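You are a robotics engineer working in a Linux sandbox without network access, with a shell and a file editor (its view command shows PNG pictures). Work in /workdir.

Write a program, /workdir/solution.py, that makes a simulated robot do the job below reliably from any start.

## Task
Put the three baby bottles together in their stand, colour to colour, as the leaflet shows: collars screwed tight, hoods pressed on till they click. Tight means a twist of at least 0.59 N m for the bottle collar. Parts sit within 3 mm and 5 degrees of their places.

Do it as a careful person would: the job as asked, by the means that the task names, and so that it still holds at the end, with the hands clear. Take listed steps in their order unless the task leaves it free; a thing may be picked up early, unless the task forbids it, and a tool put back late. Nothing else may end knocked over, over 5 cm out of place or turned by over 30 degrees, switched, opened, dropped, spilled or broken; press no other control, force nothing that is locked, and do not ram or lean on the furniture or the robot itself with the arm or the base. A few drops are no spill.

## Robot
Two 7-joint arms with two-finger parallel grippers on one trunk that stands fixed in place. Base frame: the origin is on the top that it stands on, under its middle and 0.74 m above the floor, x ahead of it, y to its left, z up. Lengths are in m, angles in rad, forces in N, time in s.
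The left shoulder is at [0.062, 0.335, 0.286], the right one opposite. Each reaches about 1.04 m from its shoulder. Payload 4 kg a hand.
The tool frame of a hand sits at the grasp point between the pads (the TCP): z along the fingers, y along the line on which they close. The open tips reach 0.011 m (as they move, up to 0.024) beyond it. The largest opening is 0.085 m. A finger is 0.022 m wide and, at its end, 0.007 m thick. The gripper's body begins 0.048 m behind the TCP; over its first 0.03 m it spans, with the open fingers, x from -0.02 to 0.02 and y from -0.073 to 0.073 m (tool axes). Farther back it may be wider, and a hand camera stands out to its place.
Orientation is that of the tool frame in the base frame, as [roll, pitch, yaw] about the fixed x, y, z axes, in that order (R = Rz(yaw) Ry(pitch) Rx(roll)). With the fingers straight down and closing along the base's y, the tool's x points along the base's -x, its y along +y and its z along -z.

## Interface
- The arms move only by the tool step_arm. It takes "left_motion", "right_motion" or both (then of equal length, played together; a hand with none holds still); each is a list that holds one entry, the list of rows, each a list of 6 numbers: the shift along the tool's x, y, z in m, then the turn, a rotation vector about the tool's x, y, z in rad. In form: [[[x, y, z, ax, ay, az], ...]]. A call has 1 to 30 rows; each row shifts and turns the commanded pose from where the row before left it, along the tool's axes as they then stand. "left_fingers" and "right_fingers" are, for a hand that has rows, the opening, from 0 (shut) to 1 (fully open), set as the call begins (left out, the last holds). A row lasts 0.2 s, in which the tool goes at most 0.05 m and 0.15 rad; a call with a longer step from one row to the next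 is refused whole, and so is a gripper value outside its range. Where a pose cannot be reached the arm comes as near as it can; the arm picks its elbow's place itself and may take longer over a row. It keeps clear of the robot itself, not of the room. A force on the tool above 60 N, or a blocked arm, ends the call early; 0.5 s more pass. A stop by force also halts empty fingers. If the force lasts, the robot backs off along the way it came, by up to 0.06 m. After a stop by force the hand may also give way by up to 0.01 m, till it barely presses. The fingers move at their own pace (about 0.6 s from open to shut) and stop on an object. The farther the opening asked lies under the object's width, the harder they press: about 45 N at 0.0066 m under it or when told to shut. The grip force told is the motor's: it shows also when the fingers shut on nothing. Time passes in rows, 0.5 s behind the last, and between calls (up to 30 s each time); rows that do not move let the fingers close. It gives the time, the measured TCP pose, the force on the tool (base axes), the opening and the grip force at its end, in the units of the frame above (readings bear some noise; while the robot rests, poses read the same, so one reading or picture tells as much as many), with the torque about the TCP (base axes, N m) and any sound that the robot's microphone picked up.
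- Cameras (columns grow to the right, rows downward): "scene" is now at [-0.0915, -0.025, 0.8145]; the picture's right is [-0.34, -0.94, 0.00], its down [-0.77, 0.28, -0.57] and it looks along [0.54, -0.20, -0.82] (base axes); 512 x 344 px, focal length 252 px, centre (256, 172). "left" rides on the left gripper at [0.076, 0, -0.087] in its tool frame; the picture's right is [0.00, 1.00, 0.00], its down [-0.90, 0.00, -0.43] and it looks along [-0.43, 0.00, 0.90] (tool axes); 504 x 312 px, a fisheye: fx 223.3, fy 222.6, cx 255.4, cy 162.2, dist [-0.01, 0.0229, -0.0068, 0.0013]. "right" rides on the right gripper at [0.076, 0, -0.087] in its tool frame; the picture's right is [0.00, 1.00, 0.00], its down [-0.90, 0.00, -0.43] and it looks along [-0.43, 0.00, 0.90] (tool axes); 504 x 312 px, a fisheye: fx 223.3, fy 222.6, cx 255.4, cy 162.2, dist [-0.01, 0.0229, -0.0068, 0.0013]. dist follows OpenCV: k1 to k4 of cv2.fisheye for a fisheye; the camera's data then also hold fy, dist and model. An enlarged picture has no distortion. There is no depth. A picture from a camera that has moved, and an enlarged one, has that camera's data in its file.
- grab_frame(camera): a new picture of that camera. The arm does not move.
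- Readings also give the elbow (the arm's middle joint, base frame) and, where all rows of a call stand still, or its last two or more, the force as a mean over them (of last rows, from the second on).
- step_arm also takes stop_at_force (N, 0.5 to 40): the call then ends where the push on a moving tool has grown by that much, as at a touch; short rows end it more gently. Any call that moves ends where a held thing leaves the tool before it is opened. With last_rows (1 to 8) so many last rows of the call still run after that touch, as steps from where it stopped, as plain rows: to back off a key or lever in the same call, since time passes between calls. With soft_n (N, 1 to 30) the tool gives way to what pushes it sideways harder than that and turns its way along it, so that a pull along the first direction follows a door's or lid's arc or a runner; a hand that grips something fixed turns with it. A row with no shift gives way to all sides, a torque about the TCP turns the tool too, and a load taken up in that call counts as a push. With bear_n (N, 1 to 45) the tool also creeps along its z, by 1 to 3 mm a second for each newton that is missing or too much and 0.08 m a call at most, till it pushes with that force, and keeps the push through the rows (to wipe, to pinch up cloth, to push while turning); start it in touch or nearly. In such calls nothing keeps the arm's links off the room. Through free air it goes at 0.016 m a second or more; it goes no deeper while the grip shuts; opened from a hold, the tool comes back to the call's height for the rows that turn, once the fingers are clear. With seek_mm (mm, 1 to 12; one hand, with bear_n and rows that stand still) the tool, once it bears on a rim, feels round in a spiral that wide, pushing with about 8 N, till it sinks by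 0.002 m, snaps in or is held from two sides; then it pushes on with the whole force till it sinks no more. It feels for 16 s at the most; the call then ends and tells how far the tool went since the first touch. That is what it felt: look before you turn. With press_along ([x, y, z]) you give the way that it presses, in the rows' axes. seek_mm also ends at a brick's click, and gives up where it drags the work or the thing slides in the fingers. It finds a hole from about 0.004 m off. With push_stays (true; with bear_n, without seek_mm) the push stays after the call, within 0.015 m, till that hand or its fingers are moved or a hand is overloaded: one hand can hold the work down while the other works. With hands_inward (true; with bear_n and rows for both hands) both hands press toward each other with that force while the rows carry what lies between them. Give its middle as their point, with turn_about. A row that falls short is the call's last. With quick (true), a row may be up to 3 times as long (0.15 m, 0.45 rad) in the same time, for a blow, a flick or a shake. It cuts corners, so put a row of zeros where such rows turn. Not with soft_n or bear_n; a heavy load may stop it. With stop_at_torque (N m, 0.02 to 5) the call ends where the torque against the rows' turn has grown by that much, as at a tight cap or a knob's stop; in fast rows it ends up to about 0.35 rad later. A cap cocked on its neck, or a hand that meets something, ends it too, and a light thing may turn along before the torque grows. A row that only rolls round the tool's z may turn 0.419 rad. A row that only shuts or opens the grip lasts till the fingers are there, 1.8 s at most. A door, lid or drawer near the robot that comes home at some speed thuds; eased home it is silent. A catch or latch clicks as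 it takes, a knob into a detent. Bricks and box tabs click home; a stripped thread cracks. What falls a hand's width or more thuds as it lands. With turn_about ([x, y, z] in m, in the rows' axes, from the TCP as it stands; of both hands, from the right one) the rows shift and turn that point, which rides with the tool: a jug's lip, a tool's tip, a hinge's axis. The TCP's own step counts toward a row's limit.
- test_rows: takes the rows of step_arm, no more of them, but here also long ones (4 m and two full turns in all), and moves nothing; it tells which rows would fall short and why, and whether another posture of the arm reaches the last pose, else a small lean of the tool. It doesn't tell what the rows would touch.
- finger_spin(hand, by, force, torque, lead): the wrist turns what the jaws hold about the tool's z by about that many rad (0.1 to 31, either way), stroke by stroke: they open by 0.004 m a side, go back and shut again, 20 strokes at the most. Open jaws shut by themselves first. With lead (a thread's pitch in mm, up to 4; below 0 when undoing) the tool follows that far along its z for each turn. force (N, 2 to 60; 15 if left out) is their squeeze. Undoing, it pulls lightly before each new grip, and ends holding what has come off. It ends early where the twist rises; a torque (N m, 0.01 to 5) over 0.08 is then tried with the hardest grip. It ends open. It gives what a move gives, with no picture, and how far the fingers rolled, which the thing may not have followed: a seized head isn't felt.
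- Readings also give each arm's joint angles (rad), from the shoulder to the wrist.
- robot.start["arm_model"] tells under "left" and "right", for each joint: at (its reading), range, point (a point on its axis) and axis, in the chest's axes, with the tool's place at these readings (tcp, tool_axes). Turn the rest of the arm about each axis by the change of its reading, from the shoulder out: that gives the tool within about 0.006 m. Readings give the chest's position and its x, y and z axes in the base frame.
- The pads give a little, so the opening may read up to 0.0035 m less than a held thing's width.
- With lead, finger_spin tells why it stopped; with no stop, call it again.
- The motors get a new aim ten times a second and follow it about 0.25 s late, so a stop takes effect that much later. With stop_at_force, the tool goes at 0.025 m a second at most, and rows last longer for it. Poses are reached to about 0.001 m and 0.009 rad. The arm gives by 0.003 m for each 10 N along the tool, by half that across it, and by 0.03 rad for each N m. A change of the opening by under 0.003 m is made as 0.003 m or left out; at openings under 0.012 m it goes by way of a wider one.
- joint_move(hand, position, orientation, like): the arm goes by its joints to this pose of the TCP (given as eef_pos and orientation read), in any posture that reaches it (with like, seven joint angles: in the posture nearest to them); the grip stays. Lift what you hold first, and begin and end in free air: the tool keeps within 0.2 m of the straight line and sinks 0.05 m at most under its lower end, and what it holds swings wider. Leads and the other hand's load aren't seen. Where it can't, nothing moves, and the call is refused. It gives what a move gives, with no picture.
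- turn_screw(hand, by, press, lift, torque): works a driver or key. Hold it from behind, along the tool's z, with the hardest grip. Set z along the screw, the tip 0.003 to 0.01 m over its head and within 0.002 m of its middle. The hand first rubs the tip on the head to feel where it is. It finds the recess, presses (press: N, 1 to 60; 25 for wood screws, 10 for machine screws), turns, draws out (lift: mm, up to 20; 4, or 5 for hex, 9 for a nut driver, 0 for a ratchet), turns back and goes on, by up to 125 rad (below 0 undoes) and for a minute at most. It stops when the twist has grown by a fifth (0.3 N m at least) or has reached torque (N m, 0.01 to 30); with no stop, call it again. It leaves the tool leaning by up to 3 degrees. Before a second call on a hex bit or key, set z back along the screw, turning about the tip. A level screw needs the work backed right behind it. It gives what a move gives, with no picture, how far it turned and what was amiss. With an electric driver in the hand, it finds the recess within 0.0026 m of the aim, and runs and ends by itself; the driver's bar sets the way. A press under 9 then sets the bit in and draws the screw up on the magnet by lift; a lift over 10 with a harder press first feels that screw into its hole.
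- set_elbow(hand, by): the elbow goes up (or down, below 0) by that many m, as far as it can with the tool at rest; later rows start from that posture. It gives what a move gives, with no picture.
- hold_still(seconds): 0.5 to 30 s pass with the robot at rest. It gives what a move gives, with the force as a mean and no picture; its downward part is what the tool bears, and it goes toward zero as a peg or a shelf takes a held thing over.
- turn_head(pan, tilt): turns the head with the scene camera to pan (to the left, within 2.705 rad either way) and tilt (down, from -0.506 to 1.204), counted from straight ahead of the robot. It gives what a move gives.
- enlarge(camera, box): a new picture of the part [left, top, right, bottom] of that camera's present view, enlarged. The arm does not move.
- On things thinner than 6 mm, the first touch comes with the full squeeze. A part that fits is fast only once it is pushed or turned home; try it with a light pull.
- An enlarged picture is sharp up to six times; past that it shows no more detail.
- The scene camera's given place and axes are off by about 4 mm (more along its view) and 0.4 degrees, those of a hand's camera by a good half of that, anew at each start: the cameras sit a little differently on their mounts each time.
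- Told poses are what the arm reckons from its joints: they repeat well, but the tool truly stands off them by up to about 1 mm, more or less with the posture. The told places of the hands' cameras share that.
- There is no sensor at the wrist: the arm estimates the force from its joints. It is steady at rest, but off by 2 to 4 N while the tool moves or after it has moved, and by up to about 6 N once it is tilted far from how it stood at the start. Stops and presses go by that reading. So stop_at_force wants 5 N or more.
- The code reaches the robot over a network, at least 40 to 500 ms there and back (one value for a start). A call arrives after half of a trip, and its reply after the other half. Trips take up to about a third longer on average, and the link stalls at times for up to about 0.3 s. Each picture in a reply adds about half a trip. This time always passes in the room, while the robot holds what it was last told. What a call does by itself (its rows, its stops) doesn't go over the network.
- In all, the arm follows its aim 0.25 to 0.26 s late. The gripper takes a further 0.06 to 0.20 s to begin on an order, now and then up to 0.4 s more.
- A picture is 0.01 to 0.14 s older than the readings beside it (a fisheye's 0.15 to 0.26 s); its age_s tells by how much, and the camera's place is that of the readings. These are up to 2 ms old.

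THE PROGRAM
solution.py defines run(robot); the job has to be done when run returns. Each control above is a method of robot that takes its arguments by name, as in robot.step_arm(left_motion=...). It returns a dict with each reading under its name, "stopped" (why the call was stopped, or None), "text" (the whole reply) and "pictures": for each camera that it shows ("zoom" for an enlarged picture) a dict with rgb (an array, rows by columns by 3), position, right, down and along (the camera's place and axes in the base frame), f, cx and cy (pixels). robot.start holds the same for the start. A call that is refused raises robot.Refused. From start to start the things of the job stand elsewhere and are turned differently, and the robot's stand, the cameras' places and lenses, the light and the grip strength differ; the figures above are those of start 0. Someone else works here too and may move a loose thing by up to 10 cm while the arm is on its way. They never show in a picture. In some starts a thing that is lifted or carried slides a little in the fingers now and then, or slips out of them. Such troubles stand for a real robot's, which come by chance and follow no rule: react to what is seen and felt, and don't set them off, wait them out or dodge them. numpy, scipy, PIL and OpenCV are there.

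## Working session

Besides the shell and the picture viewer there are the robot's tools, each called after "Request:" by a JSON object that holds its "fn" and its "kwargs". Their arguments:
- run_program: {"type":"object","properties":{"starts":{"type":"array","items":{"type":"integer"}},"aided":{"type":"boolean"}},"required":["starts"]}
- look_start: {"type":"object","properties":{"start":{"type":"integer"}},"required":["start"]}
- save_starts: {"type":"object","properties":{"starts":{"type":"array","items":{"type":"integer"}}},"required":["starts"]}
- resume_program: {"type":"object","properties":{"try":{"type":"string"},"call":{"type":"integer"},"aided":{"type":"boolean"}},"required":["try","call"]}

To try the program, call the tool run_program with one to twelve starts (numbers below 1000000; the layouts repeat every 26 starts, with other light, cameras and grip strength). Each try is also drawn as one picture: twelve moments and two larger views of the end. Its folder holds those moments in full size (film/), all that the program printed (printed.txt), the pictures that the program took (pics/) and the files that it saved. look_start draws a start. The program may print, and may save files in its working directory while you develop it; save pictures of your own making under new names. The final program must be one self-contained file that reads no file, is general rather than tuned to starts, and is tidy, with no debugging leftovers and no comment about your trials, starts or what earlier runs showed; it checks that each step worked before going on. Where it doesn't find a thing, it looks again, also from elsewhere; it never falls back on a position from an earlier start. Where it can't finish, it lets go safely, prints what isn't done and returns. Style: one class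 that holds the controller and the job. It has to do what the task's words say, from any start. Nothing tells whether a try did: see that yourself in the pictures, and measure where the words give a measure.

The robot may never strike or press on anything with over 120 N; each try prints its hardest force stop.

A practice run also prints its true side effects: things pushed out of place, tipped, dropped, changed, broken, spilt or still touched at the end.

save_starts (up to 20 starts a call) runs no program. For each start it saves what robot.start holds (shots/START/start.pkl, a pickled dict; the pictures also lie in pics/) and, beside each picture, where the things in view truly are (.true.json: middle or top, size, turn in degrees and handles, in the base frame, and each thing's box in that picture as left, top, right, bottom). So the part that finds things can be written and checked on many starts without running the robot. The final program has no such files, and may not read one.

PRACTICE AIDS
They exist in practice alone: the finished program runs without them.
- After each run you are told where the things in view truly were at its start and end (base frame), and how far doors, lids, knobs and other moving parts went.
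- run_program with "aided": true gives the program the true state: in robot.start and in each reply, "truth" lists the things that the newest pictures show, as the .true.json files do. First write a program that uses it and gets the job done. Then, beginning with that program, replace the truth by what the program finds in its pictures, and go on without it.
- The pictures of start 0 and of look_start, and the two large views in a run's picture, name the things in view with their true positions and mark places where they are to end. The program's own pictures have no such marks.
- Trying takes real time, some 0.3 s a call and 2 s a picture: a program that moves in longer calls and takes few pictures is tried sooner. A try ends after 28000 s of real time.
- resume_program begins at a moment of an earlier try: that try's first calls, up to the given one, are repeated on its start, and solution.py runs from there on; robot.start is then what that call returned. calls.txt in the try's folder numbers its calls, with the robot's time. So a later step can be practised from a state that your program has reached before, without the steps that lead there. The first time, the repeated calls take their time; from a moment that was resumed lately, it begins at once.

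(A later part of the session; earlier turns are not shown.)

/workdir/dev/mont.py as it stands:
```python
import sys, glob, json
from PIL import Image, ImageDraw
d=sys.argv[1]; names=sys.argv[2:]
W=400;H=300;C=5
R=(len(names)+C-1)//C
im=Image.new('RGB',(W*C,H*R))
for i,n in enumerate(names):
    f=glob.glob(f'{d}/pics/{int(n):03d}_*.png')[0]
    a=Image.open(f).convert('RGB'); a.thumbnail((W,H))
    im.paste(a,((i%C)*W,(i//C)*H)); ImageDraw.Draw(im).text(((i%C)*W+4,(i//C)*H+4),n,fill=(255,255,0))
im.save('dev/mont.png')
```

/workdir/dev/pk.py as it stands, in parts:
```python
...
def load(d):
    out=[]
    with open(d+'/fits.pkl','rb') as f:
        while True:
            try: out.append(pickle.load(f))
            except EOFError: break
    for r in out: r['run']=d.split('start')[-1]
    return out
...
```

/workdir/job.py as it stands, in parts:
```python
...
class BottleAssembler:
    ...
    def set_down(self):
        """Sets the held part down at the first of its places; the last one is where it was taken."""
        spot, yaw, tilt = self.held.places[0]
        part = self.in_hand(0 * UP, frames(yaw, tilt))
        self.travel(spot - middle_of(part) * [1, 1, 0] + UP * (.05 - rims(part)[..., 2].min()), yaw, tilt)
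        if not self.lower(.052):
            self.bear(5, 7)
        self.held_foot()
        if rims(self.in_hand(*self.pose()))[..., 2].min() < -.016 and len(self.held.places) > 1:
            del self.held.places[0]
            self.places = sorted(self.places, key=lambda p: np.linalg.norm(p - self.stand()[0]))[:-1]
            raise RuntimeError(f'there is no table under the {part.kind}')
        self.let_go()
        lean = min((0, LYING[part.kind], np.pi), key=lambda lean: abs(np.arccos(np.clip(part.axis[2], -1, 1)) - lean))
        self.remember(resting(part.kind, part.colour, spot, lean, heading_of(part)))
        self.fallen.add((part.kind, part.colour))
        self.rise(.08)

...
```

```bash
cd /workdir; for s in 582 583 584; do echo "-- $s"; grep -A9 "INJECT" runs/050_start$s/log.txt | grep "INJECT\|forc=7\|bear=9" | cut -c1-112 | sed 's/T(.*) w/w/'; done; L=runs/050_start605/log.txt; grep -B8 -A14 "no table" $L | cut -c1-150 | sed 's/T([^)]*) w/w/'; grep -B7 "fell 7 mm" $L | cut -c1-200 | sed 's/T([^)]*) w/w/'| head -26;  grep -B5 "fell 64 mm" $L | cut -c1-260
```

```text
-- 582
== INJECT ('aim', 'teat', 0.002, 0.0)
  #99 sr3 forc=7 p(647.4 -162.3 144.7) y0.28 t0.00 F(-0 0 6) w23.2 g40
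== INJECT ('aim', 'teat', 0.003, 2.0)
  #117 sr3 forc=7 p(722.5 -143.8 151.8) y0.27 t0.15 F(-1 1 0) w22.8 g40 stopped in row 3 (ri
  #118 sr5 bear=9 p(723.2 -143.5 151.9) y0.27 t0.16 F(-1 1 8) w22.8 g40
== INJECT ('aim', 'collar', 0.0015, 0.0)
  #160 sr3 forc=7 p(646.0 -163.2 132.1) y0.27 t0.00 F(0 2 3) w46.4 g45 stopped in row 3 (righ
== INJECT ('aim', 'collar', 0.002, 2.0)
  #240 sr3 forc=7 p(727.5 -144.1 140.0) y0.26 t0.01 F(-0 1 -3) w47.6 g45 stopped in row 3 (r
  #241 sr5 bear=9 p(728.1 -144.6 132.4) y0.26 t0.01 F(-2 1 6) w47.6 g45
== INJECT ('aim', 'collar', 0.0025, 4.0)
  #336 sr3 forc=7 p(799.7 -130.4 134.2) y0.26 t0.28 F(-0 1 5) w47.6 g45
== INJECT ('aim', 'hood', 0.003, 0.0)
  #485 sr3 forc=7 p(646.3 -161.5 157.5) y0.27 t-0.00 F(-0 1 -0) w48.0 g30 stopped in row 3 (
== INJECT ('aim', 'hood', 0.004, 2.0)
  #514 sr3 forc=7 p(640.9 -158.4 158.3) y0.28 t0.00 F(-1 1 1) w47.6 g31 stopped in row 3 (ri
-- 583
== INJECT ('aim', 'bottle', 0.004, 0.0)
  #47 sr5 forc=7 p(377.5 -498.2 104.4) y-0.47 t-0.00 F(-2 -0 2) w50.0 g40 stopped in row 2 (r
  #48 sr5 bear=9 p(377.5 -498.2 104.3) y-0.47 t-0.00 F(-5 0 7) w50.0 g41
== INJECT ('aim', 'collar', 0.003, 0.0)
  #167 sr3 forc=7 p(377.6 -498.6 140.4) y-0.49 t0.00 F(-1 0 0) w47.7 g47 stopped in row 2 (ri
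  #168 sr5 bear=9 p(377.7 -498.7 140.3) y-0.49 t0.00 F(-2 1 9) w47.7 g48
== INJECT ('aim', 'collar', 0.0025, 2.0)
  #176 sr3 forc=7 p(373.8 -497.2 140.7) y-0.49 t0.00 F(-2 0 0) w47.7 g48 stopped in row 2 (r
  #177 sr5 bear=9 p(373.2 -496.6 132.8) y-0.49 t-0.00 F(-3 -1 2) w47.7 g48
== INJECT ('aim', 'collar', 0.002, 4.0)
  #256 sr3 forc=7 p(427.9 -555.8 139.7) y-0.55 t0.00 F(-1 0 2) w47.7 g48 stopped in row 2 (ri
  #257 sr5 bear=9 p(427.5 -555.7 132.3) y-0.55 t0.01 F(-3 2 11) w47.7 g48
== INJECT ('aim', 'collar', 0.0015, 6.0)
  #358 sr3 forc=7 p(313.1 -438.1 133.5) y-0.39 t-0.17 F(-2 -0 0) w47.7 g48 stopped in row 3 
== INJECT ('aim', 'hood', 0.002, 0.0)
  #441 sr3 forc=7 p(370.9 -495.0 158.0) y-0.48 t0.01 F(-0 0 -0) w47.3 g30 stopped in row 3 (
== INJECT ('aim', 'hood', 0.005, 2.0)
  #474 sr3 forc=7 p(367.0 -491.9 158.0) y-0.49 t-0.01 F(-2 0 0) w46.8 g30 stopped in row 3 (
-- 584
== INJECT ('aim', 'teat', 0.004, 0.0)
  #101 sr3 forc=7 p(502.5 -139.0 150.6) y0.41 t-0.00 F(0 0 3) w23.2 g39 stopped in row 2 (ri
  #102 sr5 bear=9 p(502.8 -139.1 150.5) y0.41 t0.00 F(0 0 8) w23.2 g39
== INJECT ('aim', 'collar', 0.001, 0.0)
  #167 sr3 forc=7 p(661.9 -153.1 132.1) y0.29 t0.00 F(-0 -0 8) w47.5 g40
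== INJECT ('aim', 'collar', 0.004, 2.0)
  #269 sr3 forc=7 p(495.7 -135.8 140.3) y0.41 t0.00 F(0 -0 4) w47.5 g39 stopped in row 2 (rig
  #270 sr5 bear=9 p(495.9 -135.8 140.3) y0.41 t0.00 F(-0 -2 9) w47.5 g40
== INJECT ('aim', 'collar', 0.002, 4.0)
  #278 sr3 forc=7 p(495.5 -141.3 140.0) y0.41 t0.00 F(-1 -0 3) w47.5 g40 stopped in row 2 (ri
  #279 sr5 bear=9 p(495.4 -141.7 132.4) y0.41 t0.00 F(0 -0 4) w47.5 g40
== INJECT ('aim', 'collar', 0.0035, 6.0)
  #360 sr3 forc=7 p(583.3 -146.9 140.9) y0.34 t0.00 F(-0 0 3) w47.1 g40 stopped in row 2 (ri
  #361 sr5 bear=9 p(583.5 -146.7 140.8) y0.34 t0.01 F(-2 0 10) w47.1 g39
== INJECT ('aim', 'collar', 0.0015, 8.0)
  #374 sr3 forc=7 p(580.8 -145.4 132.9) y0.34 t-0.00 F(0 -1 7) w47.1 g40
  #243 sl3 forc=12 p(266.9 433.3 32.7) y-0.27 t-0.17 F(-0 0 -1) w54.1 g0
  #244 sl3 forc=12 p(266.5 432.9 32.8) y-0.27 t-0.18 F(-0 -0 -0) w54.1 g0
  #245 sl2 fing=14 p(266.5 433.1 33.9) y-0.27 t-0.18 F(-0 -1 0) w32.0 g50
  #246 sl4  p(265.9 434.0 93.5) y-0.27 t-0.18 F(-0 -1 -1) w32.0 g49
== set_down
  #247 sl13  p(614.2 299.2 85.1) y-0.06 t-0.17 F(-0 -2 -1) w32.0 g50
  #248 sl7 forc=7 p(614.0 299.0 32.7) y-0.06 t-0.17 F(-1 -0 -0) w32.0 g50
  #249 sl7 bear=5 p(614.7 299.2 17.1) y-0.06 t-0.17 F(-1 -1 0) w32.0 g50
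== recover RuntimeError('there is no table under the teat')
  #250 sl6  p(614.6 298.3 184.9) y-0.06 t-0.17 F(-0 -2 -1) w32.0 g50
== set_down
  #251 sl15  p(265.7 433.8 85.3) y-0.26 t-0.18 F(-0 -1 -0) w32.0 g50
  #252 sl7 forc=7 p(266.0 434.2 34.0) y-0.26 t-0.18 F(0 -0 0) w32.0 g50
  #253 sl7 bear=5 p(265.9 434.1 33.9) y-0.26 t-0.18 F(0 -0 4) w32.0 g50
  #254 sl1 fing=44 p(265.8 434.0 32.8) y-0.26 t-0.18 F(0 -1 1) w44.9 g0
  #255 sl4  p(265.4 434.1 112.8) y-0.26 t-0.18 F(0 -0 -0) w44.9 g0
  #256 sl5  p(266.1 434.6 229.8) y-0.26 t-0.18 F(0 0 -0) w44.9 g0
== go_ready
  #257 sl9  p(362.2 433.2 466.0) y0.34 t0.00 F(-0 -1 -1) w44.9 g0
  #258 jl0  p(390.1 444.3 807.2) y0.34 t0.89 F(0 -1 -1) w44.9 g0
== survey 0.57
== look_from left -0.42 0.33 0.05
  #270 jl0  p(362.0 435.2 465.8) y0.34 t0.04 F(-0 -1 -0) w44.4 g0
  #349 sr19 fing=42 p(184.4 441.2 170.7) y-0.93 t-0.61 F(1 2 -2) w42.3 g0
  FIT44@350 loc a teat(154 381) s0.96 v0.73 err(0.3 0.3) dz0.0 tilt0 e0.60
  #351 sr6 fing=20 p(160.7 372.2 107.5) y-0.93 t-0.61 F(0 2 -1) w20.5 g0
  #352 sr3 forc=12 p(159.4 375.2 93.4) y-0.94 t-0.61 F(-1 4 9) w20.7 g2
  #353 sr3 forc=12 p(159.6 375.2 92.8) y-0.94 t-0.61 F(-3 5 15) w20.7 g2
  #354 sr3 forc=12 p(159.6 375.0 92.3) y-0.94 t-0.61 F(-4 5 24) w21.2 g3
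  #355 sr3 forc=12 p(159.5 375.4 91.8) y-0.94 t-0.61 F(-6 5 31) w21.2 g3
== recover RuntimeError('the arm fell 7 mm short')
--
  #391 sr19 fing=42 p(186.7 441.4 171.6) y-0.94 t-0.61 F(0 3 -1) w42.3 g0
  FIT46@392 loc a teat(155 381) s0.96 v0.73 err(-0.3 -0.0) dz0.0 tilt0 e0.61
  #393 sr6 fing=20 p(161.0 372.3 107.2) y-0.94 t-0.61 F(-0 3 0) w20.5 g0
  #394 sr3 forc=12 p(160.0 375.4 93.3) y-0.94 t-0.61 F(-2 2 9) w20.7 g2
  #395 sr3 forc=12 p(160.3 374.8 92.7) y-0.93 t-0.61 F(-3 5 16) w20.7 g2
  #396 sr3 forc=12 p(160.1 375.3 91.8) y-0.94 t-0.61 F(-4 6 23) w21.2 g3
  #397 sr3 forc=12 p(159.5 374.4 92.0) y-0.93 t-0.61 F(-6 7 29) w21.2 g3
== recover RuntimeError('the arm fell 7 mm short')
--
  #433 sr19 fing=42 p(187.8 440.8 172.5) y-0.94 t-0.61 F(0 2 -2) w42.3 g0
  FIT48@434 loc a teat(155 381) s0.95 v0.71 err(-0.2 -0.4) dz0.0 tilt0 e0.60
  #435 sr6 fing=20 p(160.7 372.7 107.6) y-0.94 t-0.61 F(-0 2 -1) w20.5 g0
  #436 sr3 forc=12 p(160.4 374.7 93.4) y-0.93 t-0.61 F(-1 3 8) w20.7 g1
  #437 sr3 forc=12 p(160.3 374.5 92.5) y-0.93 t-0.61 F(-1 5 16) w20.7 g3
  #438 sr3 forc=12 p(160.3 374.8 92.1) y-0.94 t-0.61 F(-3 5 24) w21.2 g3
  #439 sr3 forc=12 p(160.1 374.3 91.7) y-0.93 t-0.61 F(-6 7 32) w21.2 g2
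== recover RuntimeError('the arm fell 7 mm short')
  #894 sl7 bear=5 p(185.9 644.6 31.8) y2.77 t0.88 F(-0 0 6) T(0.34 0.38 -0.23) w42.8 g14
  #895 sl1 fing=56 p(186.1 644.7 31.8) y2.77 t0.88 F(1 0 -2) T(0.20 0.32 -0.25) w56.4 g0
  #896 sl4  p(185.7 644.7 109.3) y2.77 t0.88 F(0 1 -2) T(-0.01 0.22 -0.12) w56.4 g0
== confirm g hood(175 650) 1.22 -0.17
  #897 sl17 fing=62 p(183.5 648.3 110.0) y2.14 t0.46 F(-1 1 -1) T(-0.25 -0.31 -0.32) w62.3 g0 left hand out of reach, approached as far as the arm can: row 7 (row 7: joint 1 at its end
== recover RuntimeError('the arm fell 64 mm short')
```

```bash
cd /workdir; sed -i 's/            self.bear(5, 7)/            self.bear(5, 9)/' job.py; cp job.py dev/job_v11.py; cp job.py solution.py; diff dev/job_v7.py job.py | grep -c '^[<>]'; awk 'length>125' job.py; python -c "import solution"
```

```text
59
```

Request:
{"fn": "run_program", "kwargs": {"starts": [624,625,626,627,628,629,630,631,632,633,634,635]}}

```text
start 624: the program ran to its end; ended at 947 s after 495 calls; force stops 0; side effects: none; picture: runs/051_start624/film.png
truly, at the start (base frame, m): bottle stand middle [0.62, -0.129, 0.017], turned -2.0 degrees; baby bottle middle [0.888, -0.186, 0.055], turned -145.0 degrees; bottle teat middle [0.691, -0.246, 0.021], turned -16.0 degrees; baby bottle middle [0.582, -0.246, 0.055], turned -159.0 degrees; bottle teat middle [0.667, -0.022, 0.021], turned -94.0 degrees; baby bottle middle [0.799, -0.141, 0.055], turned 64.0 degrees; bottle teat middle [0.766, -0.296, 0.021], turned 157.0 degrees; bottle collar middle [0.263, -0.255, 0.009], turned -45.0 degrees; bottle hood middle [0.436, -0.151, 0.022], turned 85.0 degrees; bottle collar middle [0.441, -0.068, 0.009], turned 20.0 degrees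; bottle hood middle [0.246, -0.114, 0.022], turned -140.0 degrees; bottle collar middle [0.341, 0.058, 0.009], turned -179.0 degrees; bottle hood middle [0.362, -0.206, 0.022], turned 56.0 degrees; bottle leaflet middle [0.665, 0.14, 0.133], turned 6.0 degrees
truly, at the end (base frame, m): bottle stand middle [0.615, -0.127, 0.017], turned -1.0 degrees; baby bottle middle [0.533, -0.126, 0.061], turned -180.0 degrees; bottle teat middle [0.617, -0.127, 0.129], turned -50.0 degrees; baby bottle middle [0.616, -0.128, 0.061], turned 163.0 degrees; bottle teat middle [0.533, -0.127, 0.129], turned -114.0 degrees; baby bottle middle [0.698, -0.128, 0.061], turned 57.0 degrees; bottle teat middle [0.697, -0.128, 0.129], turned 163.0 degrees; bottle collar middle [0.533, -0.126, 0.111], turned 136.0 degrees; bottle hood middle [0.533, -0.126, 0.136], turned 70.0 degrees; bottle collar middle [0.616, -0.128, 0.111], turned 45.0 degrees; bottle hood middle [0.616, -0.128, 0.136], turned -167.0 degrees; bottle collar middle [0.698, -0.128, 0.111], turned -90.0 degrees; bottle hood middle [0.698, -0.128, 0.136], turned 48.0 degrees
All three bottles are put together.

start 625: the program ran to its end; ended at 845 s after 486 calls; force stops 0; side effects: none; picture: runs/051_start625/film.png
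truly, at the start (base frame, m): bottle stand middle [0.218, -0.056, 0.017], turned -88.0 degrees; baby bottle middle [0.231, -0.388, 0.055], turned 173.0 degrees; bottle teat middle [0.31, -0.159, 0.021], turned 179.0 degrees; baby bottle middle [0.202, -0.263, 0.055], turned -56.0 degrees; bottle teat middle [0.121, -0.208, 0.021], turned -8.0 degrees; baby bottle middle [0.327, -0.255, 0.055], turned -92.0 degrees; bottle teat middle [0.023, -0.243, 0.021], turned -95.0 degrees; bottle collar middle [0.031, 0.178, 0.009], turned -41.0 degrees; bottle hood middle [0.117, 0.047, 0.022], turned 77.0 degrees; bottle collar middle [0.265, 0.227, 0.009], turned 92.0 degrees; bottle hood middle [0.383, 0.15, 0.022], turned -91.0 degrees; bottle collar middle [0.216, 0.157, 0.009], turned -106.0 degrees; bottle hood middle [0.138, 0.164, 0.022], turned 130.0 degrees; bottle leaflet middle [0.477, -0.186, 0.133], turned -93.0 degrees; mirror pane middle [0.36, -0.638, 0.093], turned 0.0 degrees; slotted block middle [0.36, -0.64, 0.015], turned 0.0 degrees
truly, at the end (base frame, m): bottle stand middle [0.218, -0.055, 0.017], turned -88.0 degrees; baby bottle middle [0.215, 0.028, 0.061], turned 156.0 degrees; bottle teat middle [0.215, 0.028, 0.129], turned -100.0 degrees; baby bottle middle [0.219, -0.055, 0.061], turned -52.0 degrees; bottle teat middle [0.218, -0.055, 0.129], turned -83.0 degrees; baby bottle middle [0.221, -0.137, 0.061], turned -128.0 degrees; bottle collar middle [0.215, 0.028, 0.111], turned 41.0 degrees; bottle hood middle [0.215, 0.028, 0.136], turned 96.0 degrees; bottle collar middle [0.219, -0.055, 0.111], turned -117.0 degrees; bottle hood middle [0.219, -0.055, 0.136], turned -90.0 degrees; bottle collar middle [0.221, -0.137, 0.111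], turned 73.0 degrees; bottle hood middle [0.221, -0.137, 0.136], turned 103.0 degrees
All three bottles are put together.

start 626: the program ran to its end; ended at 958 s after 512 calls; force stops 0; side effects: none; picture: runs/051_start626/film.png
truly, at the start (base frame, m): bottle stand middle [0.429, 0.206, 0.017], turned 54.0 degrees; baby bottle middle [0.481, 0.431, 0.055], turned 161.0 degrees; bottle teat middle [0.535, 0.352, 0.021], turned -149.0 degrees; baby bottle middle [0.372, 0.338, 0.055], turned -101.0 degrees; bottle teat middle [0.603, 0.414, 0.021], turned 78.0 degrees; baby bottle middle [0.739, 0.298, 0.055], turned 108.0 degrees; bottle teat middle [0.675, 0.181, 0.021], turned -148.0 degrees; bottle collar middle [0.279, -0.083, 0.009], turned 74.0 degrees; bottle hood middle [0.231, 0.034, 0.022], turned 135.0 degrees; bottle collar middle [0.217, 0.127, 0.009], turned 49.0 degrees; bottle hood middle [0.082, 0.107, 0.022], turned 71.0 degrees; bottle collar middle [0.155, 0.192, 0.009], turned -85.0 degrees; bottle hood middle [0.404, -0.018, 0.022], turned 142.0 degrees; bottle leaflet middle [0.292, 0.506, 0.133], turned 38.0 degrees
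truly, at the end (base frame, m): bottle stand middle [0.43, 0.202, 0.017], turned 53.0 degrees; baby bottle middle [0.381, 0.136, 0.061], turned 111.0 degrees; bottle teat middle [0.479, 0.268, 0.129], turned 150.0 degrees; baby bottle middle [0.43, 0.203, 0.061], turned -99.0 degrees; bottle teat middle [0.381, 0.136, 0.129], turned 27.0 degrees; baby bottle middle [0.48, 0.268, 0.061], turned 88.0 degrees; bottle teat middle [0.43, 0.203, 0.129], turned -165.0 degrees; bottle collar middle [0.381, 0.136, 0.111], turned -69.0 degrees; bottle hood middle [0.381, 0.136, 0.136], turned 165.0 degrees; bottle collar middle [0.43, 0.203, 0.111], turned -96.0 degrees; bottle hood middle [0.43, 0.203, 0.136], turned 38.0 degrees; bottle collar middle [0.48, 0.268, 0.111], turned 97.0 degrees; bottle hood middle [0.48, 0.268, 0.136], turned -176.0 degrees
All three bottles are put together.

start 627: the program ran to its end; ended at 859 s after 486 calls; force stops 0; side effects: none; picture: runs/051_start627/film.png
truly, at the start (base frame, m): bottle stand middle [0.238, -0.18, 0.017], turned -90.0 degrees; baby bottle middle [0.151, -0.218, 0.055], turned 177.0 degrees; bottle teat middle [0.125, -0.042, 0.021], turned 133.0 degrees; baby bottle middle [0.332, -0.358, 0.055], turned -172.0 degrees; bottle teat middle [0.194, -0.016, 0.021], turned 153.0 degrees; baby bottle middle [0.021, -0.227, 0.055], turned -72.0 degrees; bottle teat middle [0.06, -0.095, 0.021], turned -130.0 degrees; bottle collar middle [0.232, 0.306, 0.009], turned 167.0 degrees; bottle hood middle [0.154, 0.064, 0.022], turned -105.0 degrees; bottle collar middle [0.464, 0.245, 0.009], turned -47.0 degrees; bottle hood middle [0.31, 0.102, 0.022], turned 131.0 degrees; bottle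 collar middle [0.032, 0.175, 0.009], turned -16.0 degrees; bottle hood middle [0.266, 0.206, 0.022], turned 31.0 degrees; bottle leaflet middle [0.492, -0.141, 0.133], turned -93.0 degrees; mirror pane middle [0.36, -0.588, 0.093], turned 0.0 degrees; slotted block middle [0.36, -0.59, 0.015], turned 0.0 degrees
truly, at the end (base frame, m): bottle stand middle [0.239, -0.18, 0.017], turned -88.0 degrees; baby bottle middle [0.236, -0.098, 0.061], turned 94.0 degrees; bottle teat middle [0.238, -0.181, 0.129], turned 100.0 degrees; baby bottle middle [0.239, -0.181, 0.061], turned 127.0 degrees; bottle teat middle [0.241, -0.263, 0.129], turned 155.0 degrees; baby bottle middle [0.241, -0.263, 0.061], turned -105.0 degrees; bottle teat middle [0.236, -0.098, 0.129], turned -116.0 degrees; bottle collar middle [0.236, -0.098, 0.111], turned -61.0 degrees; bottle hood middle [0.236, -0.098, 0.136], turned -97.0 degrees; bottle collar middle [0.239, -0.181, 0.111], turned 13.0 degrees; bottle hood middle [0.239, -0.181, 0.136], turned 109.0 degrees; bottle collar middle [0.241, -0.263, 0.111], turned -140.0 degrees; bottle hood middle [0.241, -0.263, 0.136], turned 7.0 degrees
All three bottles are put together.

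start 628: the program ran to its end; ended at 771 s after 428 calls; force stops 0; side effects: none; picture: runs/051_start628/film.png
truly, at the start (base frame, m): bottle stand middle [0.581, -0.094, 0.017], turned 17.0 degrees; baby bottle middle [0.631, -0.302, 0.055], turned 90.0 degrees; bottle teat middle [0.371, -0.233, 0.021], turned 73.0 degrees; baby bottle middle [0.852, -0.079, 0.055], turned -92.0 degrees; bottle teat middle [0.557, -0.21, 0.021], turned -49.0 degrees; baby bottle middle [0.78, -0.069, 0.055], turned 99.0 degrees; bottle teat middle [0.767, -0.273, 0.021], turned 151.0 degrees; bottle collar middle [0.337, 0.02, 0.009], turned 59.0 degrees; bottle hood middle [0.41, -0.333, 0.022], turned -161.0 degrees; bottle collar middle [0.398, -0.15, 0.009], turned -80.0 degrees; bottle hood middle [0.435, -0.247, 0.022], turned 171.0 degrees; bottle collar middle [0.521, -0.293, 0.009], turned -26.0 degrees; bottle hood middle [0.313, -0.304, 0.022], turned 145.0 degrees; bottle leaflet middle [0.647, 0.159, 0.133], turned 3.0 degrees
truly, at the end (base frame, m): bottle stand middle [0.582, -0.094, 0.017], turned 18.0 degrees; baby bottle middle [0.503, -0.12, 0.061], turned 102.0 degrees; bottle teat middle [0.503, -0.12, 0.129], turned 75.0 degrees; baby bottle middle [0.581, -0.094, 0.061], turned -129.0 degrees; bottle teat middle [0.581, -0.094, 0.129], turned -30.0 degrees; baby bottle middle [0.66, -0.068, 0.061], turned 74.0 degrees; bottle teat middle [0.66, -0.068, 0.129], turned 140.0 degrees; bottle collar middle [0.503, -0.12, 0.111], turned 177.0 degrees; bottle hood middle [0.503, -0.12, 0.136], turned -133.0 degrees; bottle collar middle [0.581, -0.094, 0.111], turned 125.0 degrees; bottle hood middle [0.581, -0.094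, 0.136], turned 175.0 degrees; bottle collar middle [0.66, -0.068, 0.111], turned 134.0 degrees; bottle hood middle [0.66, -0.068, 0.136], turned 163.0 degrees
All three bottles are put together.

start 629: the program ran to its end; ended at 826 s after 503 calls; force stops 0; side effects: none; picture: runs/051_start629/film.png
truly, at the start (base frame, m): bottle stand middle [0.299, 0.583, 0.017], turned 75.0 degrees; baby bottle middle [0.346, 0.855, 0.055], turned -1.0 degrees; bottle teat middle [0.328, 0.783, 0.021], turned -173.0 degrees; baby bottle middle [0.478, 0.55, 0.055], turned 173.0 degrees; bottle teat middle [0.508, 0.635, 0.021], turned -101.0 degrees; baby bottle middle [0.259, 0.793, 0.055], turned 157.0 degrees; bottle teat middle [0.412, 0.65, 0.021], turned -134.0 degrees; bottle collar middle [0.193, 0.36, 0.009], turned 52.0 degrees; bottle hood middle [0.334, 0.324, 0.022], turned -63.0 degrees; bottle collar middle [0.484, 0.244, 0.009], turned 3.0 degrees; bottle hood middle [0.23, 0.248, 0.022], turned -43.0 degrees; bottle collar middle [0.477, 0.411, 0.009], turned 30.0 degrees; bottle hood middle [0.556, 0.351, 0.022], turned -8.0 degrees; bottle leaflet middle [0.05, 0.641, 0.133], turned 86.0 degrees
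truly, at the end (base frame, m): bottle stand middle [0.296, 0.579, 0.017], turned 77.0 degrees; baby bottle middle [0.278, 0.498, 0.061], turned -42.0 degrees; bottle teat middle [0.279, 0.498, 0.129], turned 144.0 degrees; baby bottle middle [0.296, 0.58, 0.061], turned 169.0 degrees; bottle teat middle [0.296, 0.58, 0.129], turned -116.0 degrees; baby bottle middle [0.315, 0.659, 0.061], turned 135.0 degrees; bottle teat middle [0.315, 0.659, 0.129], turned -40.0 degrees; bottle collar middle [0.278, 0.498, 0.111], turned -127.0 degrees; bottle hood middle [0.278, 0.498, 0.136], turned -22.0 degrees; bottle collar middle [0.296, 0.58, 0.111], turned -151.0 degrees; bottle hood middle [0.296, 0.58, 0.136], turned 38.0 degrees; bottle collar middle [0.315, 0.659, 0.111], turned -119.0 degrees; bottle hood middle [0.315, 0.659, 0.136], turned 47.0 degrees
Beginning the step anew: the fingers missed the teat.
All three bottles are put together.

start 630: the program ran to its end; ended at 853 s after 481 calls; force stops 0; side effects: none; picture: runs/051_start630/film.png
truly, at the start (base frame, m): bottle stand middle [0.215, -0.04, 0.017], turned -90.0 degrees; baby bottle middle [0.186, -0.333, 0.055], turned 175.0 degrees; bottle teat middle [0.136, -0.061, 0.021], turned -21.0 degrees; baby bottle middle [0.32, -0.055, 0.055], turned -161.0 degrees; bottle teat middle [0.072, -0.082, 0.021], turned 30.0 degrees; baby bottle middle [0.263, -0.262, 0.055], turned -65.0 degrees; bottle teat middle [0.052, -0.179, 0.021], turned -15.0 degrees; bottle collar middle [0.023, 0.193, 0.009], turned 179.0 degrees; bottle hood middle [0.206, 0.18, 0.022], turned -75.0 degrees; bottle collar middle [0.309, 0.219, 0.009], turned -21.0 degrees; bottle hood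 middle [0.148, 0.254, 0.022], turned 156.0 degrees; bottle collar middle [0.301, 0.312, 0.009], turned -74.0 degrees; bottle hood middle [0.115, 0.118, 0.022], turned -69.0 degrees; bottle leaflet middle [0.475, 0.024, 0.133], turned -87.0 degrees; mirror pane middle [0.36, -0.588, 0.093], turned 0.0 degrees
truly, at the end (base frame, m): bottle stand middle [0.215, -0.035, 0.017], turned -88.0 degrees; baby bottle middle [0.214, 0.047, 0.061], turned 46.0 degrees; bottle teat middle [0.217, -0.118, 0.129], turned 36.0 degrees; baby bottle middle [0.215, -0.036, 0.061], turned 173.0 degrees; baby bottle middle [0.218, -0.117, 0.061], turned -62.0 degrees; bottle collar middle [0.214, 0.047, 0.111], turned -107.0 degrees; bottle hood middle [0.214, 0.047, 0.136], turned -82.0 degrees; bottle collar middle [0.215, -0.036, 0.111], turned 28.0 degrees; bottle hood middle [0.215, -0.036, 0.136], turned -147.0 degrees; bottle collar middle [0.218, -0.117, 0.111], turned 80.0 degrees; bottle hood middle [0.218, -0.117, 0.136], turned -96.0 degrees
All three bottles are put together.

start 631: the program ran to its end; ended at 925 s after 547 calls; force stops 0; side effects: none; picture: runs/051_start631/film.png
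truly, at the start (base frame, m): bottle stand middle [0.185, 0.34, 0.017], turned 90.0 degrees; baby bottle middle [0.079, 0.459, 0.055], turned 63.0 degrees; bottle teat middle [0.282, 0.4, 0.021], turned 109.0 degrees; baby bottle middle [0.178, 0.525, 0.055], turned -71.0 degrees; bottle teat middle [0.319, 0.493, 0.021], turned 60.0 degrees; baby bottle middle [0.175, 0.652, 0.055], turned 8.0 degrees; bottle teat middle [0.248, 0.529, 0.021], turned 24.0 degrees; bottle collar middle [0.373, 0.299, 0.009], turned 65.0 degrees; bottle hood middle [0.003, 0.126, 0.022], turned 108.0 degrees; bottle collar middle [0.104, 0.203, 0.009], turned 93.0 degrees; bottle hood middle [0.29, 0.194, 0.022], turned -151.0 degrees; bottle collar middle [0.332, 0.009, 0.009], turned -40.0 degrees; bottle hood middle [0.145, 0.049, 0.022], turned -12.0 degrees
truly, at the end (base frame, m): bottle stand middle [0.188, 0.339, 0.017], turned 91.0 degrees; baby bottle middle [0.19, 0.257, 0.061], turned -44.0 degrees; bottle teat middle [0.186, 0.422, 0.129], turned 106.0 degrees; baby bottle middle [0.189, 0.339, 0.061], turned 155.0 degrees; bottle teat middle [0.191, 0.257, 0.129], turned -7.0 degrees; baby bottle middle [0.186, 0.422, 0.061], turned 0.0 degrees; bottle teat middle [0.189, 0.339, 0.129], turned -86.0 degrees; bottle collar middle [0.19, 0.257, 0.111], turned -165.0 degrees; bottle hood middle [0.19, 0.257, 0.136], turned 40.0 degrees; bottle collar middle [0.189, 0.339, 0.111], turned -80.0 degrees; bottle hood middle [0.189, 0.339, 0.136], turned 117.0 degrees; bottle collar middle [0.186, 0.422, 0.111], turned 113.0 degrees; bottle hood middle [0.186, 0.422, 0.136], turned 96.0 degrees
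Beginning the step anew: a move was stopped: stopped in row 4 (right hand): the held thing left the tool; the commanded pose is now the measured one.
All three bottles are put together.

start 632: the program ran to its end; ended at 859 s after 453 calls; force stops 0; side effects: none; picture: runs/051_start632/film.png
truly, at the start (base frame, m): bottle stand middle [0.544, -0.131, 0.017], turned -180.0 degrees; baby bottle middle [0.754, -0.026, 0.055], turned 44.0 degrees; bottle teat middle [0.28, -0.138, 0.021], turned -137.0 degrees; baby bottle middle [0.757, -0.188, 0.055], turned 26.0 degrees; bottle teat middle [0.664, -0.234, 0.021], turned -78.0 degrees; baby bottle middle [0.473, -0.244, 0.055], turned -42.0 degrees; bottle teat middle [0.608, -0.02, 0.021], turned 81.0 degrees; bottle collar middle [0.186, -0.22, 0.009], turned -47.0 degrees; bottle hood middle [0.264, -0.225, 0.022], turned 168.0 degrees; bottle collar middle [0.192, -0.135, 0.009], turned -129.0 degrees; bottle hood middle [0.115, -0.115, 0.022], turned 9.0 degrees; bottle collar middle [0.499, -0.031, 0.009], turned 115.0 degrees; bottle hood middle [0.251, 0.086, 0.022], turned -86.0 degrees; bottle leaflet middle [0.517, 0.161, 0.133], turned -4.0 degrees
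truly, at the end (base frame, m): bottle stand middle [0.542, -0.13, 0.017], turned -179.0 degrees; baby bottle middle [0.625, -0.129, 0.061], turned 14.0 degrees; bottle teat middle [0.625, -0.129, 0.129], turned 174.0 degrees; baby bottle middle [0.543, -0.13, 0.061], turned 8.0 degrees; bottle teat middle [0.46, -0.13, 0.129], turned -102.0 degrees; baby bottle middle [0.46, -0.13, 0.061], turned -40.0 degrees; bottle teat middle [0.543, -0.129, 0.129], turned 44.0 degrees; bottle collar middle [0.625, -0.129, 0.111], turned 105.0 degrees; bottle hood middle [0.625, -0.129, 0.136], turned 158.0 degrees; bottle collar middle [0.543, -0.13, 0.111], turned 21.0 degrees; bottle hood middle [0.543, -0.13, 0.136], turned 47.0 degrees; bottle collar middle [0.46, -0.13, 0.111], turned -170.0 degrees; bottle hood middle [0.46, -0.13, 0.136], turned 116.0 degrees
All three bottles are put together.

start 633: the program ran to its end; ended at 1211 s after 723 calls; force stops 1, the hardest at 98 N; side effects: none; picture: runs/051_start633/film.png
truly, at the start (base frame, m): bottle stand middle [0.212, -0.055, 0.017], turned -87.0 degrees; baby bottle middle [0.308, -0.324, 0.055], turned -140.0 degrees; bottle teat middle [0.057, -0.199, 0.021], turned 129.0 degrees; baby bottle middle [0.202, -0.265, 0.055], turned -177.0 degrees; bottle teat middle [0.203, 0.143, 0.021], turned 13.0 degrees; baby bottle middle [0.314, -0.138, 0.055], turned 179.0 degrees; bottle teat middle [0.052, 0.119, 0.021], turned 144.0 degrees; bottle collar middle [0.121, 0.076, 0.009], turned -104.0 degrees; bottle hood middle [0.292, 0.136, 0.022], turned 54.0 degrees; bottle collar middle [0.383, 0.192, 0.009], turned 119.0 degrees; bottle hood middle [0.156, 0.295, 0.022],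 turned 58.0 degrees; bottle collar middle [0.328, 0.053, 0.009], turned 135.0 degrees; bottle hood middle [0.132, 0.185, 0.022], turned 92.0 degrees; bottle leaflet middle [0.506, -0.095, 0.133], turned -86.0 degrees
truly, at the end (base frame, m): bottle stand middle [0.209, -0.054, 0.017], turned -87.0 degrees; baby bottle middle [0.123, 0.09, 0.055], turned -56.0 degrees; bottle teat middle [0.214, -0.137, 0.129], turned -125.0 degrees; baby bottle middle [0.21, -0.054, 0.061], turned 174.0 degrees; bottle teat middle [0.21, -0.054, 0.129], turned -69.0 degrees; baby bottle middle [0.214, -0.137, 0.061], turned 153.0 degrees; bottle teat middle [0.123, 0.091, 0.124], turned -163.0 degrees; bottle collar middle [0.123, 0.09, 0.112], turned -106.0 degrees; bottle hood middle [0.292, 0.136, 0.022], turned 54.0 degrees; bottle collar middle [0.21, -0.054, 0.111], turned -166.0 degrees; bottle hood middle [0.156, 0.295, 0.022], turned 58.0 degrees; bottle collar middle [0.214, -0.137, 0.111], turned -114.0 degrees; bottle hood middle [0.132, 0.185, 0.022], turned 92.0 degrees
Beginning the step anew: the pink place in the stand looks wrong.
Beginning the step anew: the teat is not in the pink place.
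Beginning the step anew: the bottle is not in the pink place.
Beginning the step anew: a move was stopped: stopped in row 2 (right hand): the force on the tool changed by as much as was asked; the commanded pose now lies on the row's line, as far along as the tool got.
Beginning the step anew: the pink bottle is not where it had been seen.
Beginning the step anew: the pink bottle is not where it had been seen.
Beginning the step anew: the pink bottle is not where it had been seen.
Beginning the step anew: the pink bottle is not where it had been seen.
Beginning the step anew: the pink bottle is not where it had been seen.
Not done: the pink bottle is not in the stand; the pink bottle has no teat; the pink bottle has no collar; the pink bottle has no hood; the blue bottle has no hood; the green bottle has no hood.

start 634: the program ran to its end; ended at 2158 s after 1218 calls; force stops 0; side effects: none; picture: runs/051_start634/film.png
truly, at the start (base frame, m): bottle stand middle [0.725, -0.148, 0.017], turned -169.0 degrees; baby bottle middle [0.834, -0.032, 0.055], turned 106.0 degrees; bottle teat middle [0.545, -0.164, 0.021], turned 122.0 degrees; baby bottle middle [0.578, -0.038, 0.055], turned 89.0 degrees; bottle teat middle [0.408, -0.11, 0.021], turned 80.0 degrees; baby bottle middle [0.878, -0.29, 0.055], turned -178.0 degrees; bottle teat middle [0.475, -0.132, 0.021], turned 144.0 degrees; bottle collar middle [0.458, -0.04, 0.009], turned -163.0 degrees; bottle hood middle [0.19, 0.005, 0.022], turned -46.0 degrees; bottle collar middle [0.486, -0.245, 0.009], turned 83.0 degrees; bottle hood middle [0.376, -0.263, 0.022], turned 81.0 degrees; bottle collar middle [0.42, -0.339, 0.009], turned -16.0 degrees; bottle hood middle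 [0.377, 0.053, 0.022], turned 112.0 degrees; bottle leaflet middle [0.667, 0.15, 0.133], turned 10.0 degrees
truly, at the end (base frame, m): bottle stand middle [0.736, -0.149, 0.017], turned -167.0 degrees; baby bottle middle [0.815, -0.13, 0.061], turned 171.0 degrees; bottle teat middle [0.815, -0.13, 0.129], turned -120.0 degrees; baby bottle middle [0.736, -0.149, 0.061], turned -18.0 degrees; bottle teat middle [0.736, -0.149, 0.129], turned -32.0 degrees; baby bottle middle [0.655, -0.168, 0.061], turned 178.0 degrees; bottle teat middle [0.655, -0.169, 0.129], turned 113.0 degrees; bottle collar middle [0.815, -0.13, 0.111], turned 58.0 degrees; bottle hood middle [0.815, -0.13, 0.136], turned -159.0 degrees; bottle collar middle [0.736, -0.149, 0.111], turned 164.0 degrees; bottle hood middle [0.736, -0.149, 0.136], turned 75.0 degrees; bottle collar middle [0.655, -0.168, 0.111], turned 170.0 degrees; bottle hood middle [0.655, -0.168, 0.136], turned 166.0 degrees
Beginning the step anew: the collar did not get tight.
Beginning the step anew: the collar did not get tight.
Beginning the step anew: the collar did not get tight.
Beginning the step anew: the collar did not get tight.
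All three bottles are put together.

start 635: the program ran to its end; ended at 895 s after 537 calls; force stops 0; side effects: none; picture: runs/051_start635/film.png
truly, at the start (base frame, m): bottle stand middle [0.373, -0.498, 0.017], turned 135.0 degrees; baby bottle middle [0.448, -0.42, 0.055], turned -28.0 degrees; bottle teat middle [0.149, -0.034, 0.021], turned 104.0 degrees; baby bottle middle [0.512, -0.339, 0.055], turned 164.0 degrees; bottle teat middle [0.413, -0.231, 0.021], turned 113.0 degrees; baby bottle middle [0.506, -0.485, 0.055], turned 176.0 degrees; bottle teat middle [0.271, -0.521, 0.021], turned -25.0 degrees; bottle collar middle [0.302, -0.125, 0.009], turned 19.0 degrees; bottle hood middle [0.24, -0.185, 0.022], turned -117.0 degrees; bottle collar middle [0.348, -0.332, 0.009], turned -87.0 degrees; bottle hood middle [0.229, 0.074, 0.022], turned 132.0 degrees; bottle collar middle [-0.069, -0.167, 0.009], turned 112.0 degrees; bottle hood middle [0.12, -0.155, 0.022], turned -79.0 degrees; bottle leaflet middle [0.541, -0.138, 0.133], turned -45.0 degrees; mirror pane middle [0.812, -0.585, 0.093], turned 45.0 degrees
truly, at the end (base frame, m): bottle stand middle [0.368, -0.494, 0.017], turned 136.0 degrees; baby bottle middle [0.428, -0.551, 0.061], turned -76.0 degrees; bottle teat middle [0.369, -0.495, 0.129], turned -63.0 degrees; baby bottle middle [0.369, -0.495, 0.061], turned 63.0 degrees; bottle teat middle [0.428, -0.551, 0.129], turned 41.0 degrees; baby bottle middle [0.308, -0.438, 0.061], turned 128.0 degrees; bottle teat middle [0.308, -0.438, 0.129], turned 70.0 degrees; bottle collar middle [0.428, -0.551, 0.111], turned 138.0 degrees; bottle hood middle [0.428, -0.551, 0.136], turned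 176.0 degrees; bottle collar middle [0.369, -0.495, 0.111], turned -47.0 degrees; bottle hood middle [0.369, -0.495, 0.136], turned 33.0 degrees; bottle collar middle [0.308, -0.438, 0.111], turned 83.0 degrees; bottle hood middle [0.308, -0.438, 0.136], turned -172.0 degrees
Beginning the step anew: the fingers missed the teat.
All three bottles are put together.
```

```bash
cd /workdir; cmp job.py solution.py && echo same; d=runs/051_start633; grep -n "turn_head" $d/calls.txt | head -5; n=$(grep -n "turn_head" $d/calls.txt | sed -n 2p | cut -d: -f1); sed -n "$((n-34)),${n}p" $d/calls.txt | tr '\n' ';'; echo; ls $d/pics/*scene.png | head -4; p=$(ls $d/pics/*scene.png | sed -n 3p | sed 's/.*\///;s/_.*//'); L=$(ls $d/pics/*.png | sed 's/.*\///;s/_.*//' | awk -v p=$p '$1+0<p+0' | tail -5); echo $L; python dev/mont.py $d $L
```

```text
same
7:7 26.8 s turn_head
338:338 596.0 s turn_head
375:375 636.5 s turn_head
425:425 699.9 s turn_head
472:472 786.3 s turn_head
304 539.9 s step_arm;305 541.0 s step_arm;306 542.4 s step_arm;307 544.2 s step_arm;308 545.1 s step_arm;309 546.1 s step_arm;310 552.3 s step_arm;311 554.3 s step_arm;312 555.5 s step_arm;313 556.9 s step_arm;314 559.9 s step_arm;315 559.9 s enlarge;316 561.5 s step_arm;317 563.6 s step_arm;318 565.0 s step_arm;319 565.0 s enlarge;320 566.5 s step_arm;321 570.0 s step_arm;322 570.0 s enlarge;323 570.3 s enlarge;324 571.9 s step_arm;325 574.4 s step_arm;326 575.8 s step_arm;327 577.3 s step_arm;328 578.7 s step_arm;329 580.0 s step_arm;330 580.0 s enlarge;331 581.3 s step_arm;332 584.7 s step_arm;333 585.7 s step_arm;334 586.7 s step_arm;335 588.3 s step_arm;336 591.7 s step_arm;337 595.0 s joint_move;338 596.0 s turn_head;
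runs/051_start633/pics/000_scene.png
runs/051_start633/pics/010_scene.png
runs/051_start633/pics/384_scene.png
runs/051_start633/pics/422_scene.png
358 363 366 367 374
```

View /workdir/dev/mont.png

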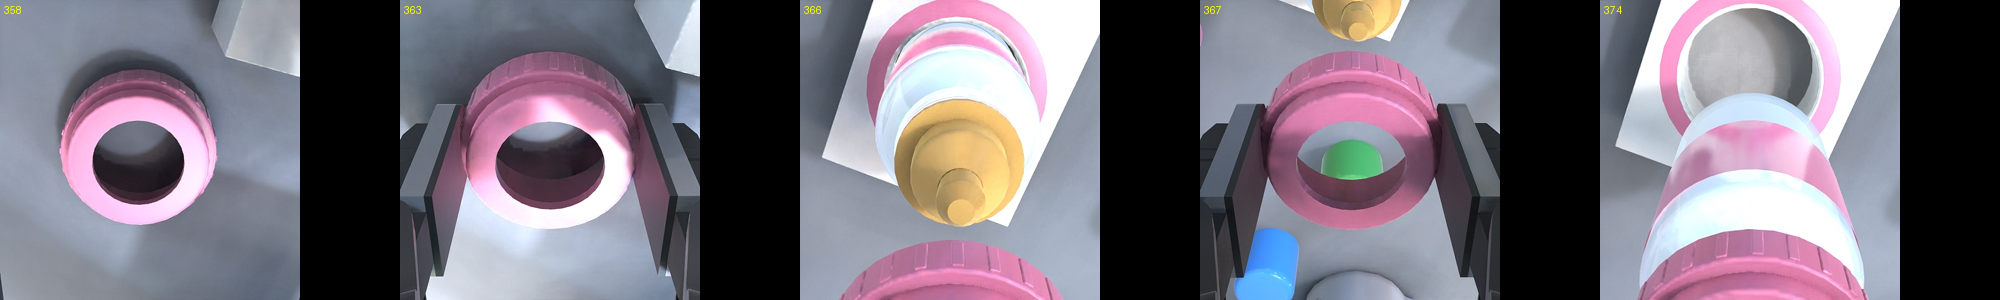

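```bash
cd /workdir; cat > solution.py <<'E'
import numpy as np
from scipy.spatial.transform import Rotation as R
def run(robot):
    def show(tag,r):
        t=robot.grab_frame(camera='left').get('truth') or []
        print(tag,[(r[h+'_eef_pos'],r[h+'_orientation'],r[h+'_wrist_force'],r[h+'_ft_torque'],r[h+'_gripper_width']) for h in ('left','right') if r[h+'_eef_pos'][2]<.4])
        t+=robot.grab_frame(camera='scene').get('truth') or []
        print('   ',sorted({(x['name'],tuple(x['centre'][:2]),tuple(x['foot_top_z']),x['tilt']) for x in t if np.hypot(x['centre'][0]-.205,x['centre'][1]-.028)<.02}))
    r=robot.start; print(r['text'][-300:]); show('start',r)
    h='left' if r['left_eef_pos'][2]<.4 else 'right'
    ax=R.from_euler('xyz',r[h+'_orientation']).as_matrix()
    for f in (9,9,15,20):
        r=robot.step_arm(**{h+'_motion':[[[0.]*6]*5]},bear_n=f,press_along=(-ax[2]).tolist()); show('bear%d'%f,r)
E
python - <<'E'
import json,numpy as np
for n in (363,367,374):
    j=json.load(open(f'runs/051_start633/pics/{n}_zoom.json')); a=np.array([j[k] for k in('right','down','along')])
    T=np.array([[0,1,0],[-.9,0,-.43],[-.43,0,.9]]); ax=a.T@T
    print(n,np.round(np.array(j['position'])-ax@[.076,0,-.087],4),np.round(ax[:,2],2))
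E
```

```text
363 [0.1218 0.0753 0.0228] [-0.01  0.   -1.  ]
367 [0.1993 0.0442 0.2024] [ 0. -0. -1.]
374 [0.196  0.0464 0.1962] [-0. -0. -1.]
```

Request:
{"fn": "resume_program", "kwargs": {"try": "runs/051_start633", "call": 326, "aided": true}}

```text
start 633: the program ran to its end; ended at 583 s after 14 calls; force stops 0; side effects: fb collar pink is still touched; picture: runs/052_start633/film.png
truly, at the start (base frame, m): bottle stand middle [0.212, -0.055, 0.017], turned -87.0 degrees; baby bottle middle [0.308, -0.324, 0.055], turned -140.0 degrees; bottle teat middle [0.057, -0.199, 0.021], turned 129.0 degrees; baby bottle middle [0.202, -0.265, 0.055], turned -177.0 degrees; bottle teat middle [0.203, 0.143, 0.021], turned 13.0 degrees; baby bottle middle [0.314, -0.138, 0.055], turned 179.0 degrees; bottle teat middle [0.052, 0.119, 0.021], turned 144.0 degrees; bottle collar middle [0.121, 0.076, 0.009], turned -104.0 degrees; bottle hood middle [0.292, 0.136, 0.022], turned 54.0 degrees; bottle collar middle [0.383, 0.192, 0.009], turned 119.0 degrees; bottle hood middle [0.156, 0.295, 0.022], turned 58.0 degrees; bottle collar middle [0.328, 0.053, 0.009], turned 135.0 degrees; bottle hood middle [0.132, 0.185, 0.022], turned 92.0 degrees; bottle leaflet middle [0.506, -0.095, 0.133], turned -86.0 degrees
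truly, at the end (base frame, m): bottle stand middle [0.209, -0.054, 0.017], turned -87.0 degrees; baby bottle middle [0.205, 0.027, 0.06], turned -135.0 degrees; bottle teat middle [0.214, -0.137, 0.129], turned -125.0 degrees; baby bottle middle [0.21, -0.054, 0.061], turned 174.0 degrees; bottle teat middle [0.21, -0.054, 0.129], turned -69.0 degrees; baby bottle middle [0.214, -0.137, 0.061], turned 153.0 degrees; bottle teat middle [0.205, 0.027, 0.129], turned 121.0 degrees; bottle collar middle [0.205, 0.027, 0.117], turned 173.0 degrees; bottle hood middle [0.292, 0.136, 0.022], turned 54.0 degrees; bottle collar middle [0.21, -0.054, 0.111], turned -166.0 degrees; bottle hood middle [0.156, 0.295, 0.022], turned 58.0 degrees; bottle collar middle [0.214, -0.137, 0.111], turned -114.0 degrees; bottle hood middle [0.132, 0.185, 0.022], turned 92.0 degrees; bottle leaflet middle [0.506, -0.095, 0.133], turned -86.0 degrees
]
chest position: [-0.0001, 0.0002, 0.2858]
chest axes: [[1.0, 0.0, 0.0], [0.0, 1.0, 0.0], [0.0, 0.0, 1.0]]
head pan, tilt: [-0.283, 1.052]
stopped in row 2 (left hand): the force on the tool changed by as much as was asked; the commanded pose now lies on the row's line, as far along as the tool got
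start [([0.204, 0.0282, 0.1323], [-3.142, -0.002, -1.136], [0.2, -0.3, 0.8], [0.12, 0.04, 0.12], 0.0464)]
    [('baby bottle', (0.204, 0.028), (0.006, 0.115), 0), ('bottle collar', (0.204, 0.028), (0.109, 0.126), 0), ('bottle teat', (0.204, 0.028), (0.109, 0.15), 0)]
bear9 [([0.2043, 0.028, 0.1321], [3.14, -0.002, -1.136], [-0.8, 0.0, 7.3], [0.14, 0.06, 0.15], 0.0464)]
    [('baby bottle', (0.204, 0.028), (0.006, 0.115), 0), ('bottle collar', (0.204, 0.028), (0.109, 0.126), 0), ('bottle teat', (0.204, 0.028), (0.109, 0.15), 0)]
bear9 [([0.2044, 0.0274, 0.1323], [-3.142, 0.0, -1.136], [-0.7, 1.6, 9.9], [0.14, 0.07, 0.12], 0.0464)]
    [('baby bottle', (0.204, 0.027), (0.006, 0.115), 0), ('bottle collar', (0.205, 0.027), (0.109, 0.126), 0), ('bottle teat', (0.205, 0.027), (0.109, 0.15), 0)]
bear15 [([0.2043, 0.0274, 0.1323], [-3.14, -0.004, -1.136], [0.0, 1.1, 13.8], [0.16, 0.06, 0.07], 0.0464)]
    [('baby bottle', (0.205, 0.027), (0.006, 0.115), 0), ('bottle collar', (0.205, 0.027), (0.109, 0.126), 0), ('bottle teat', (0.205, 0.027), (0.109, 0.15), 0)]
bear20 [([0.2044, 0.0271, 0.1322], [-3.14, -0.005, -1.136], [-0.3, 2.0, 18.6], [0.19, 0.04, 0.07], 0.0464)]
    [('baby bottle', (0.205, 0.027), (0.006, 0.115), 0), ('bottle collar', (0.205, 0.027), (0.109, 0.126), 0), ('bottle teat', (0.205, 0.027), (0.109, 0.15), 0)]
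```

```bash
cd /workdir; cp job.py solution.py
```

```text
(no output)
```

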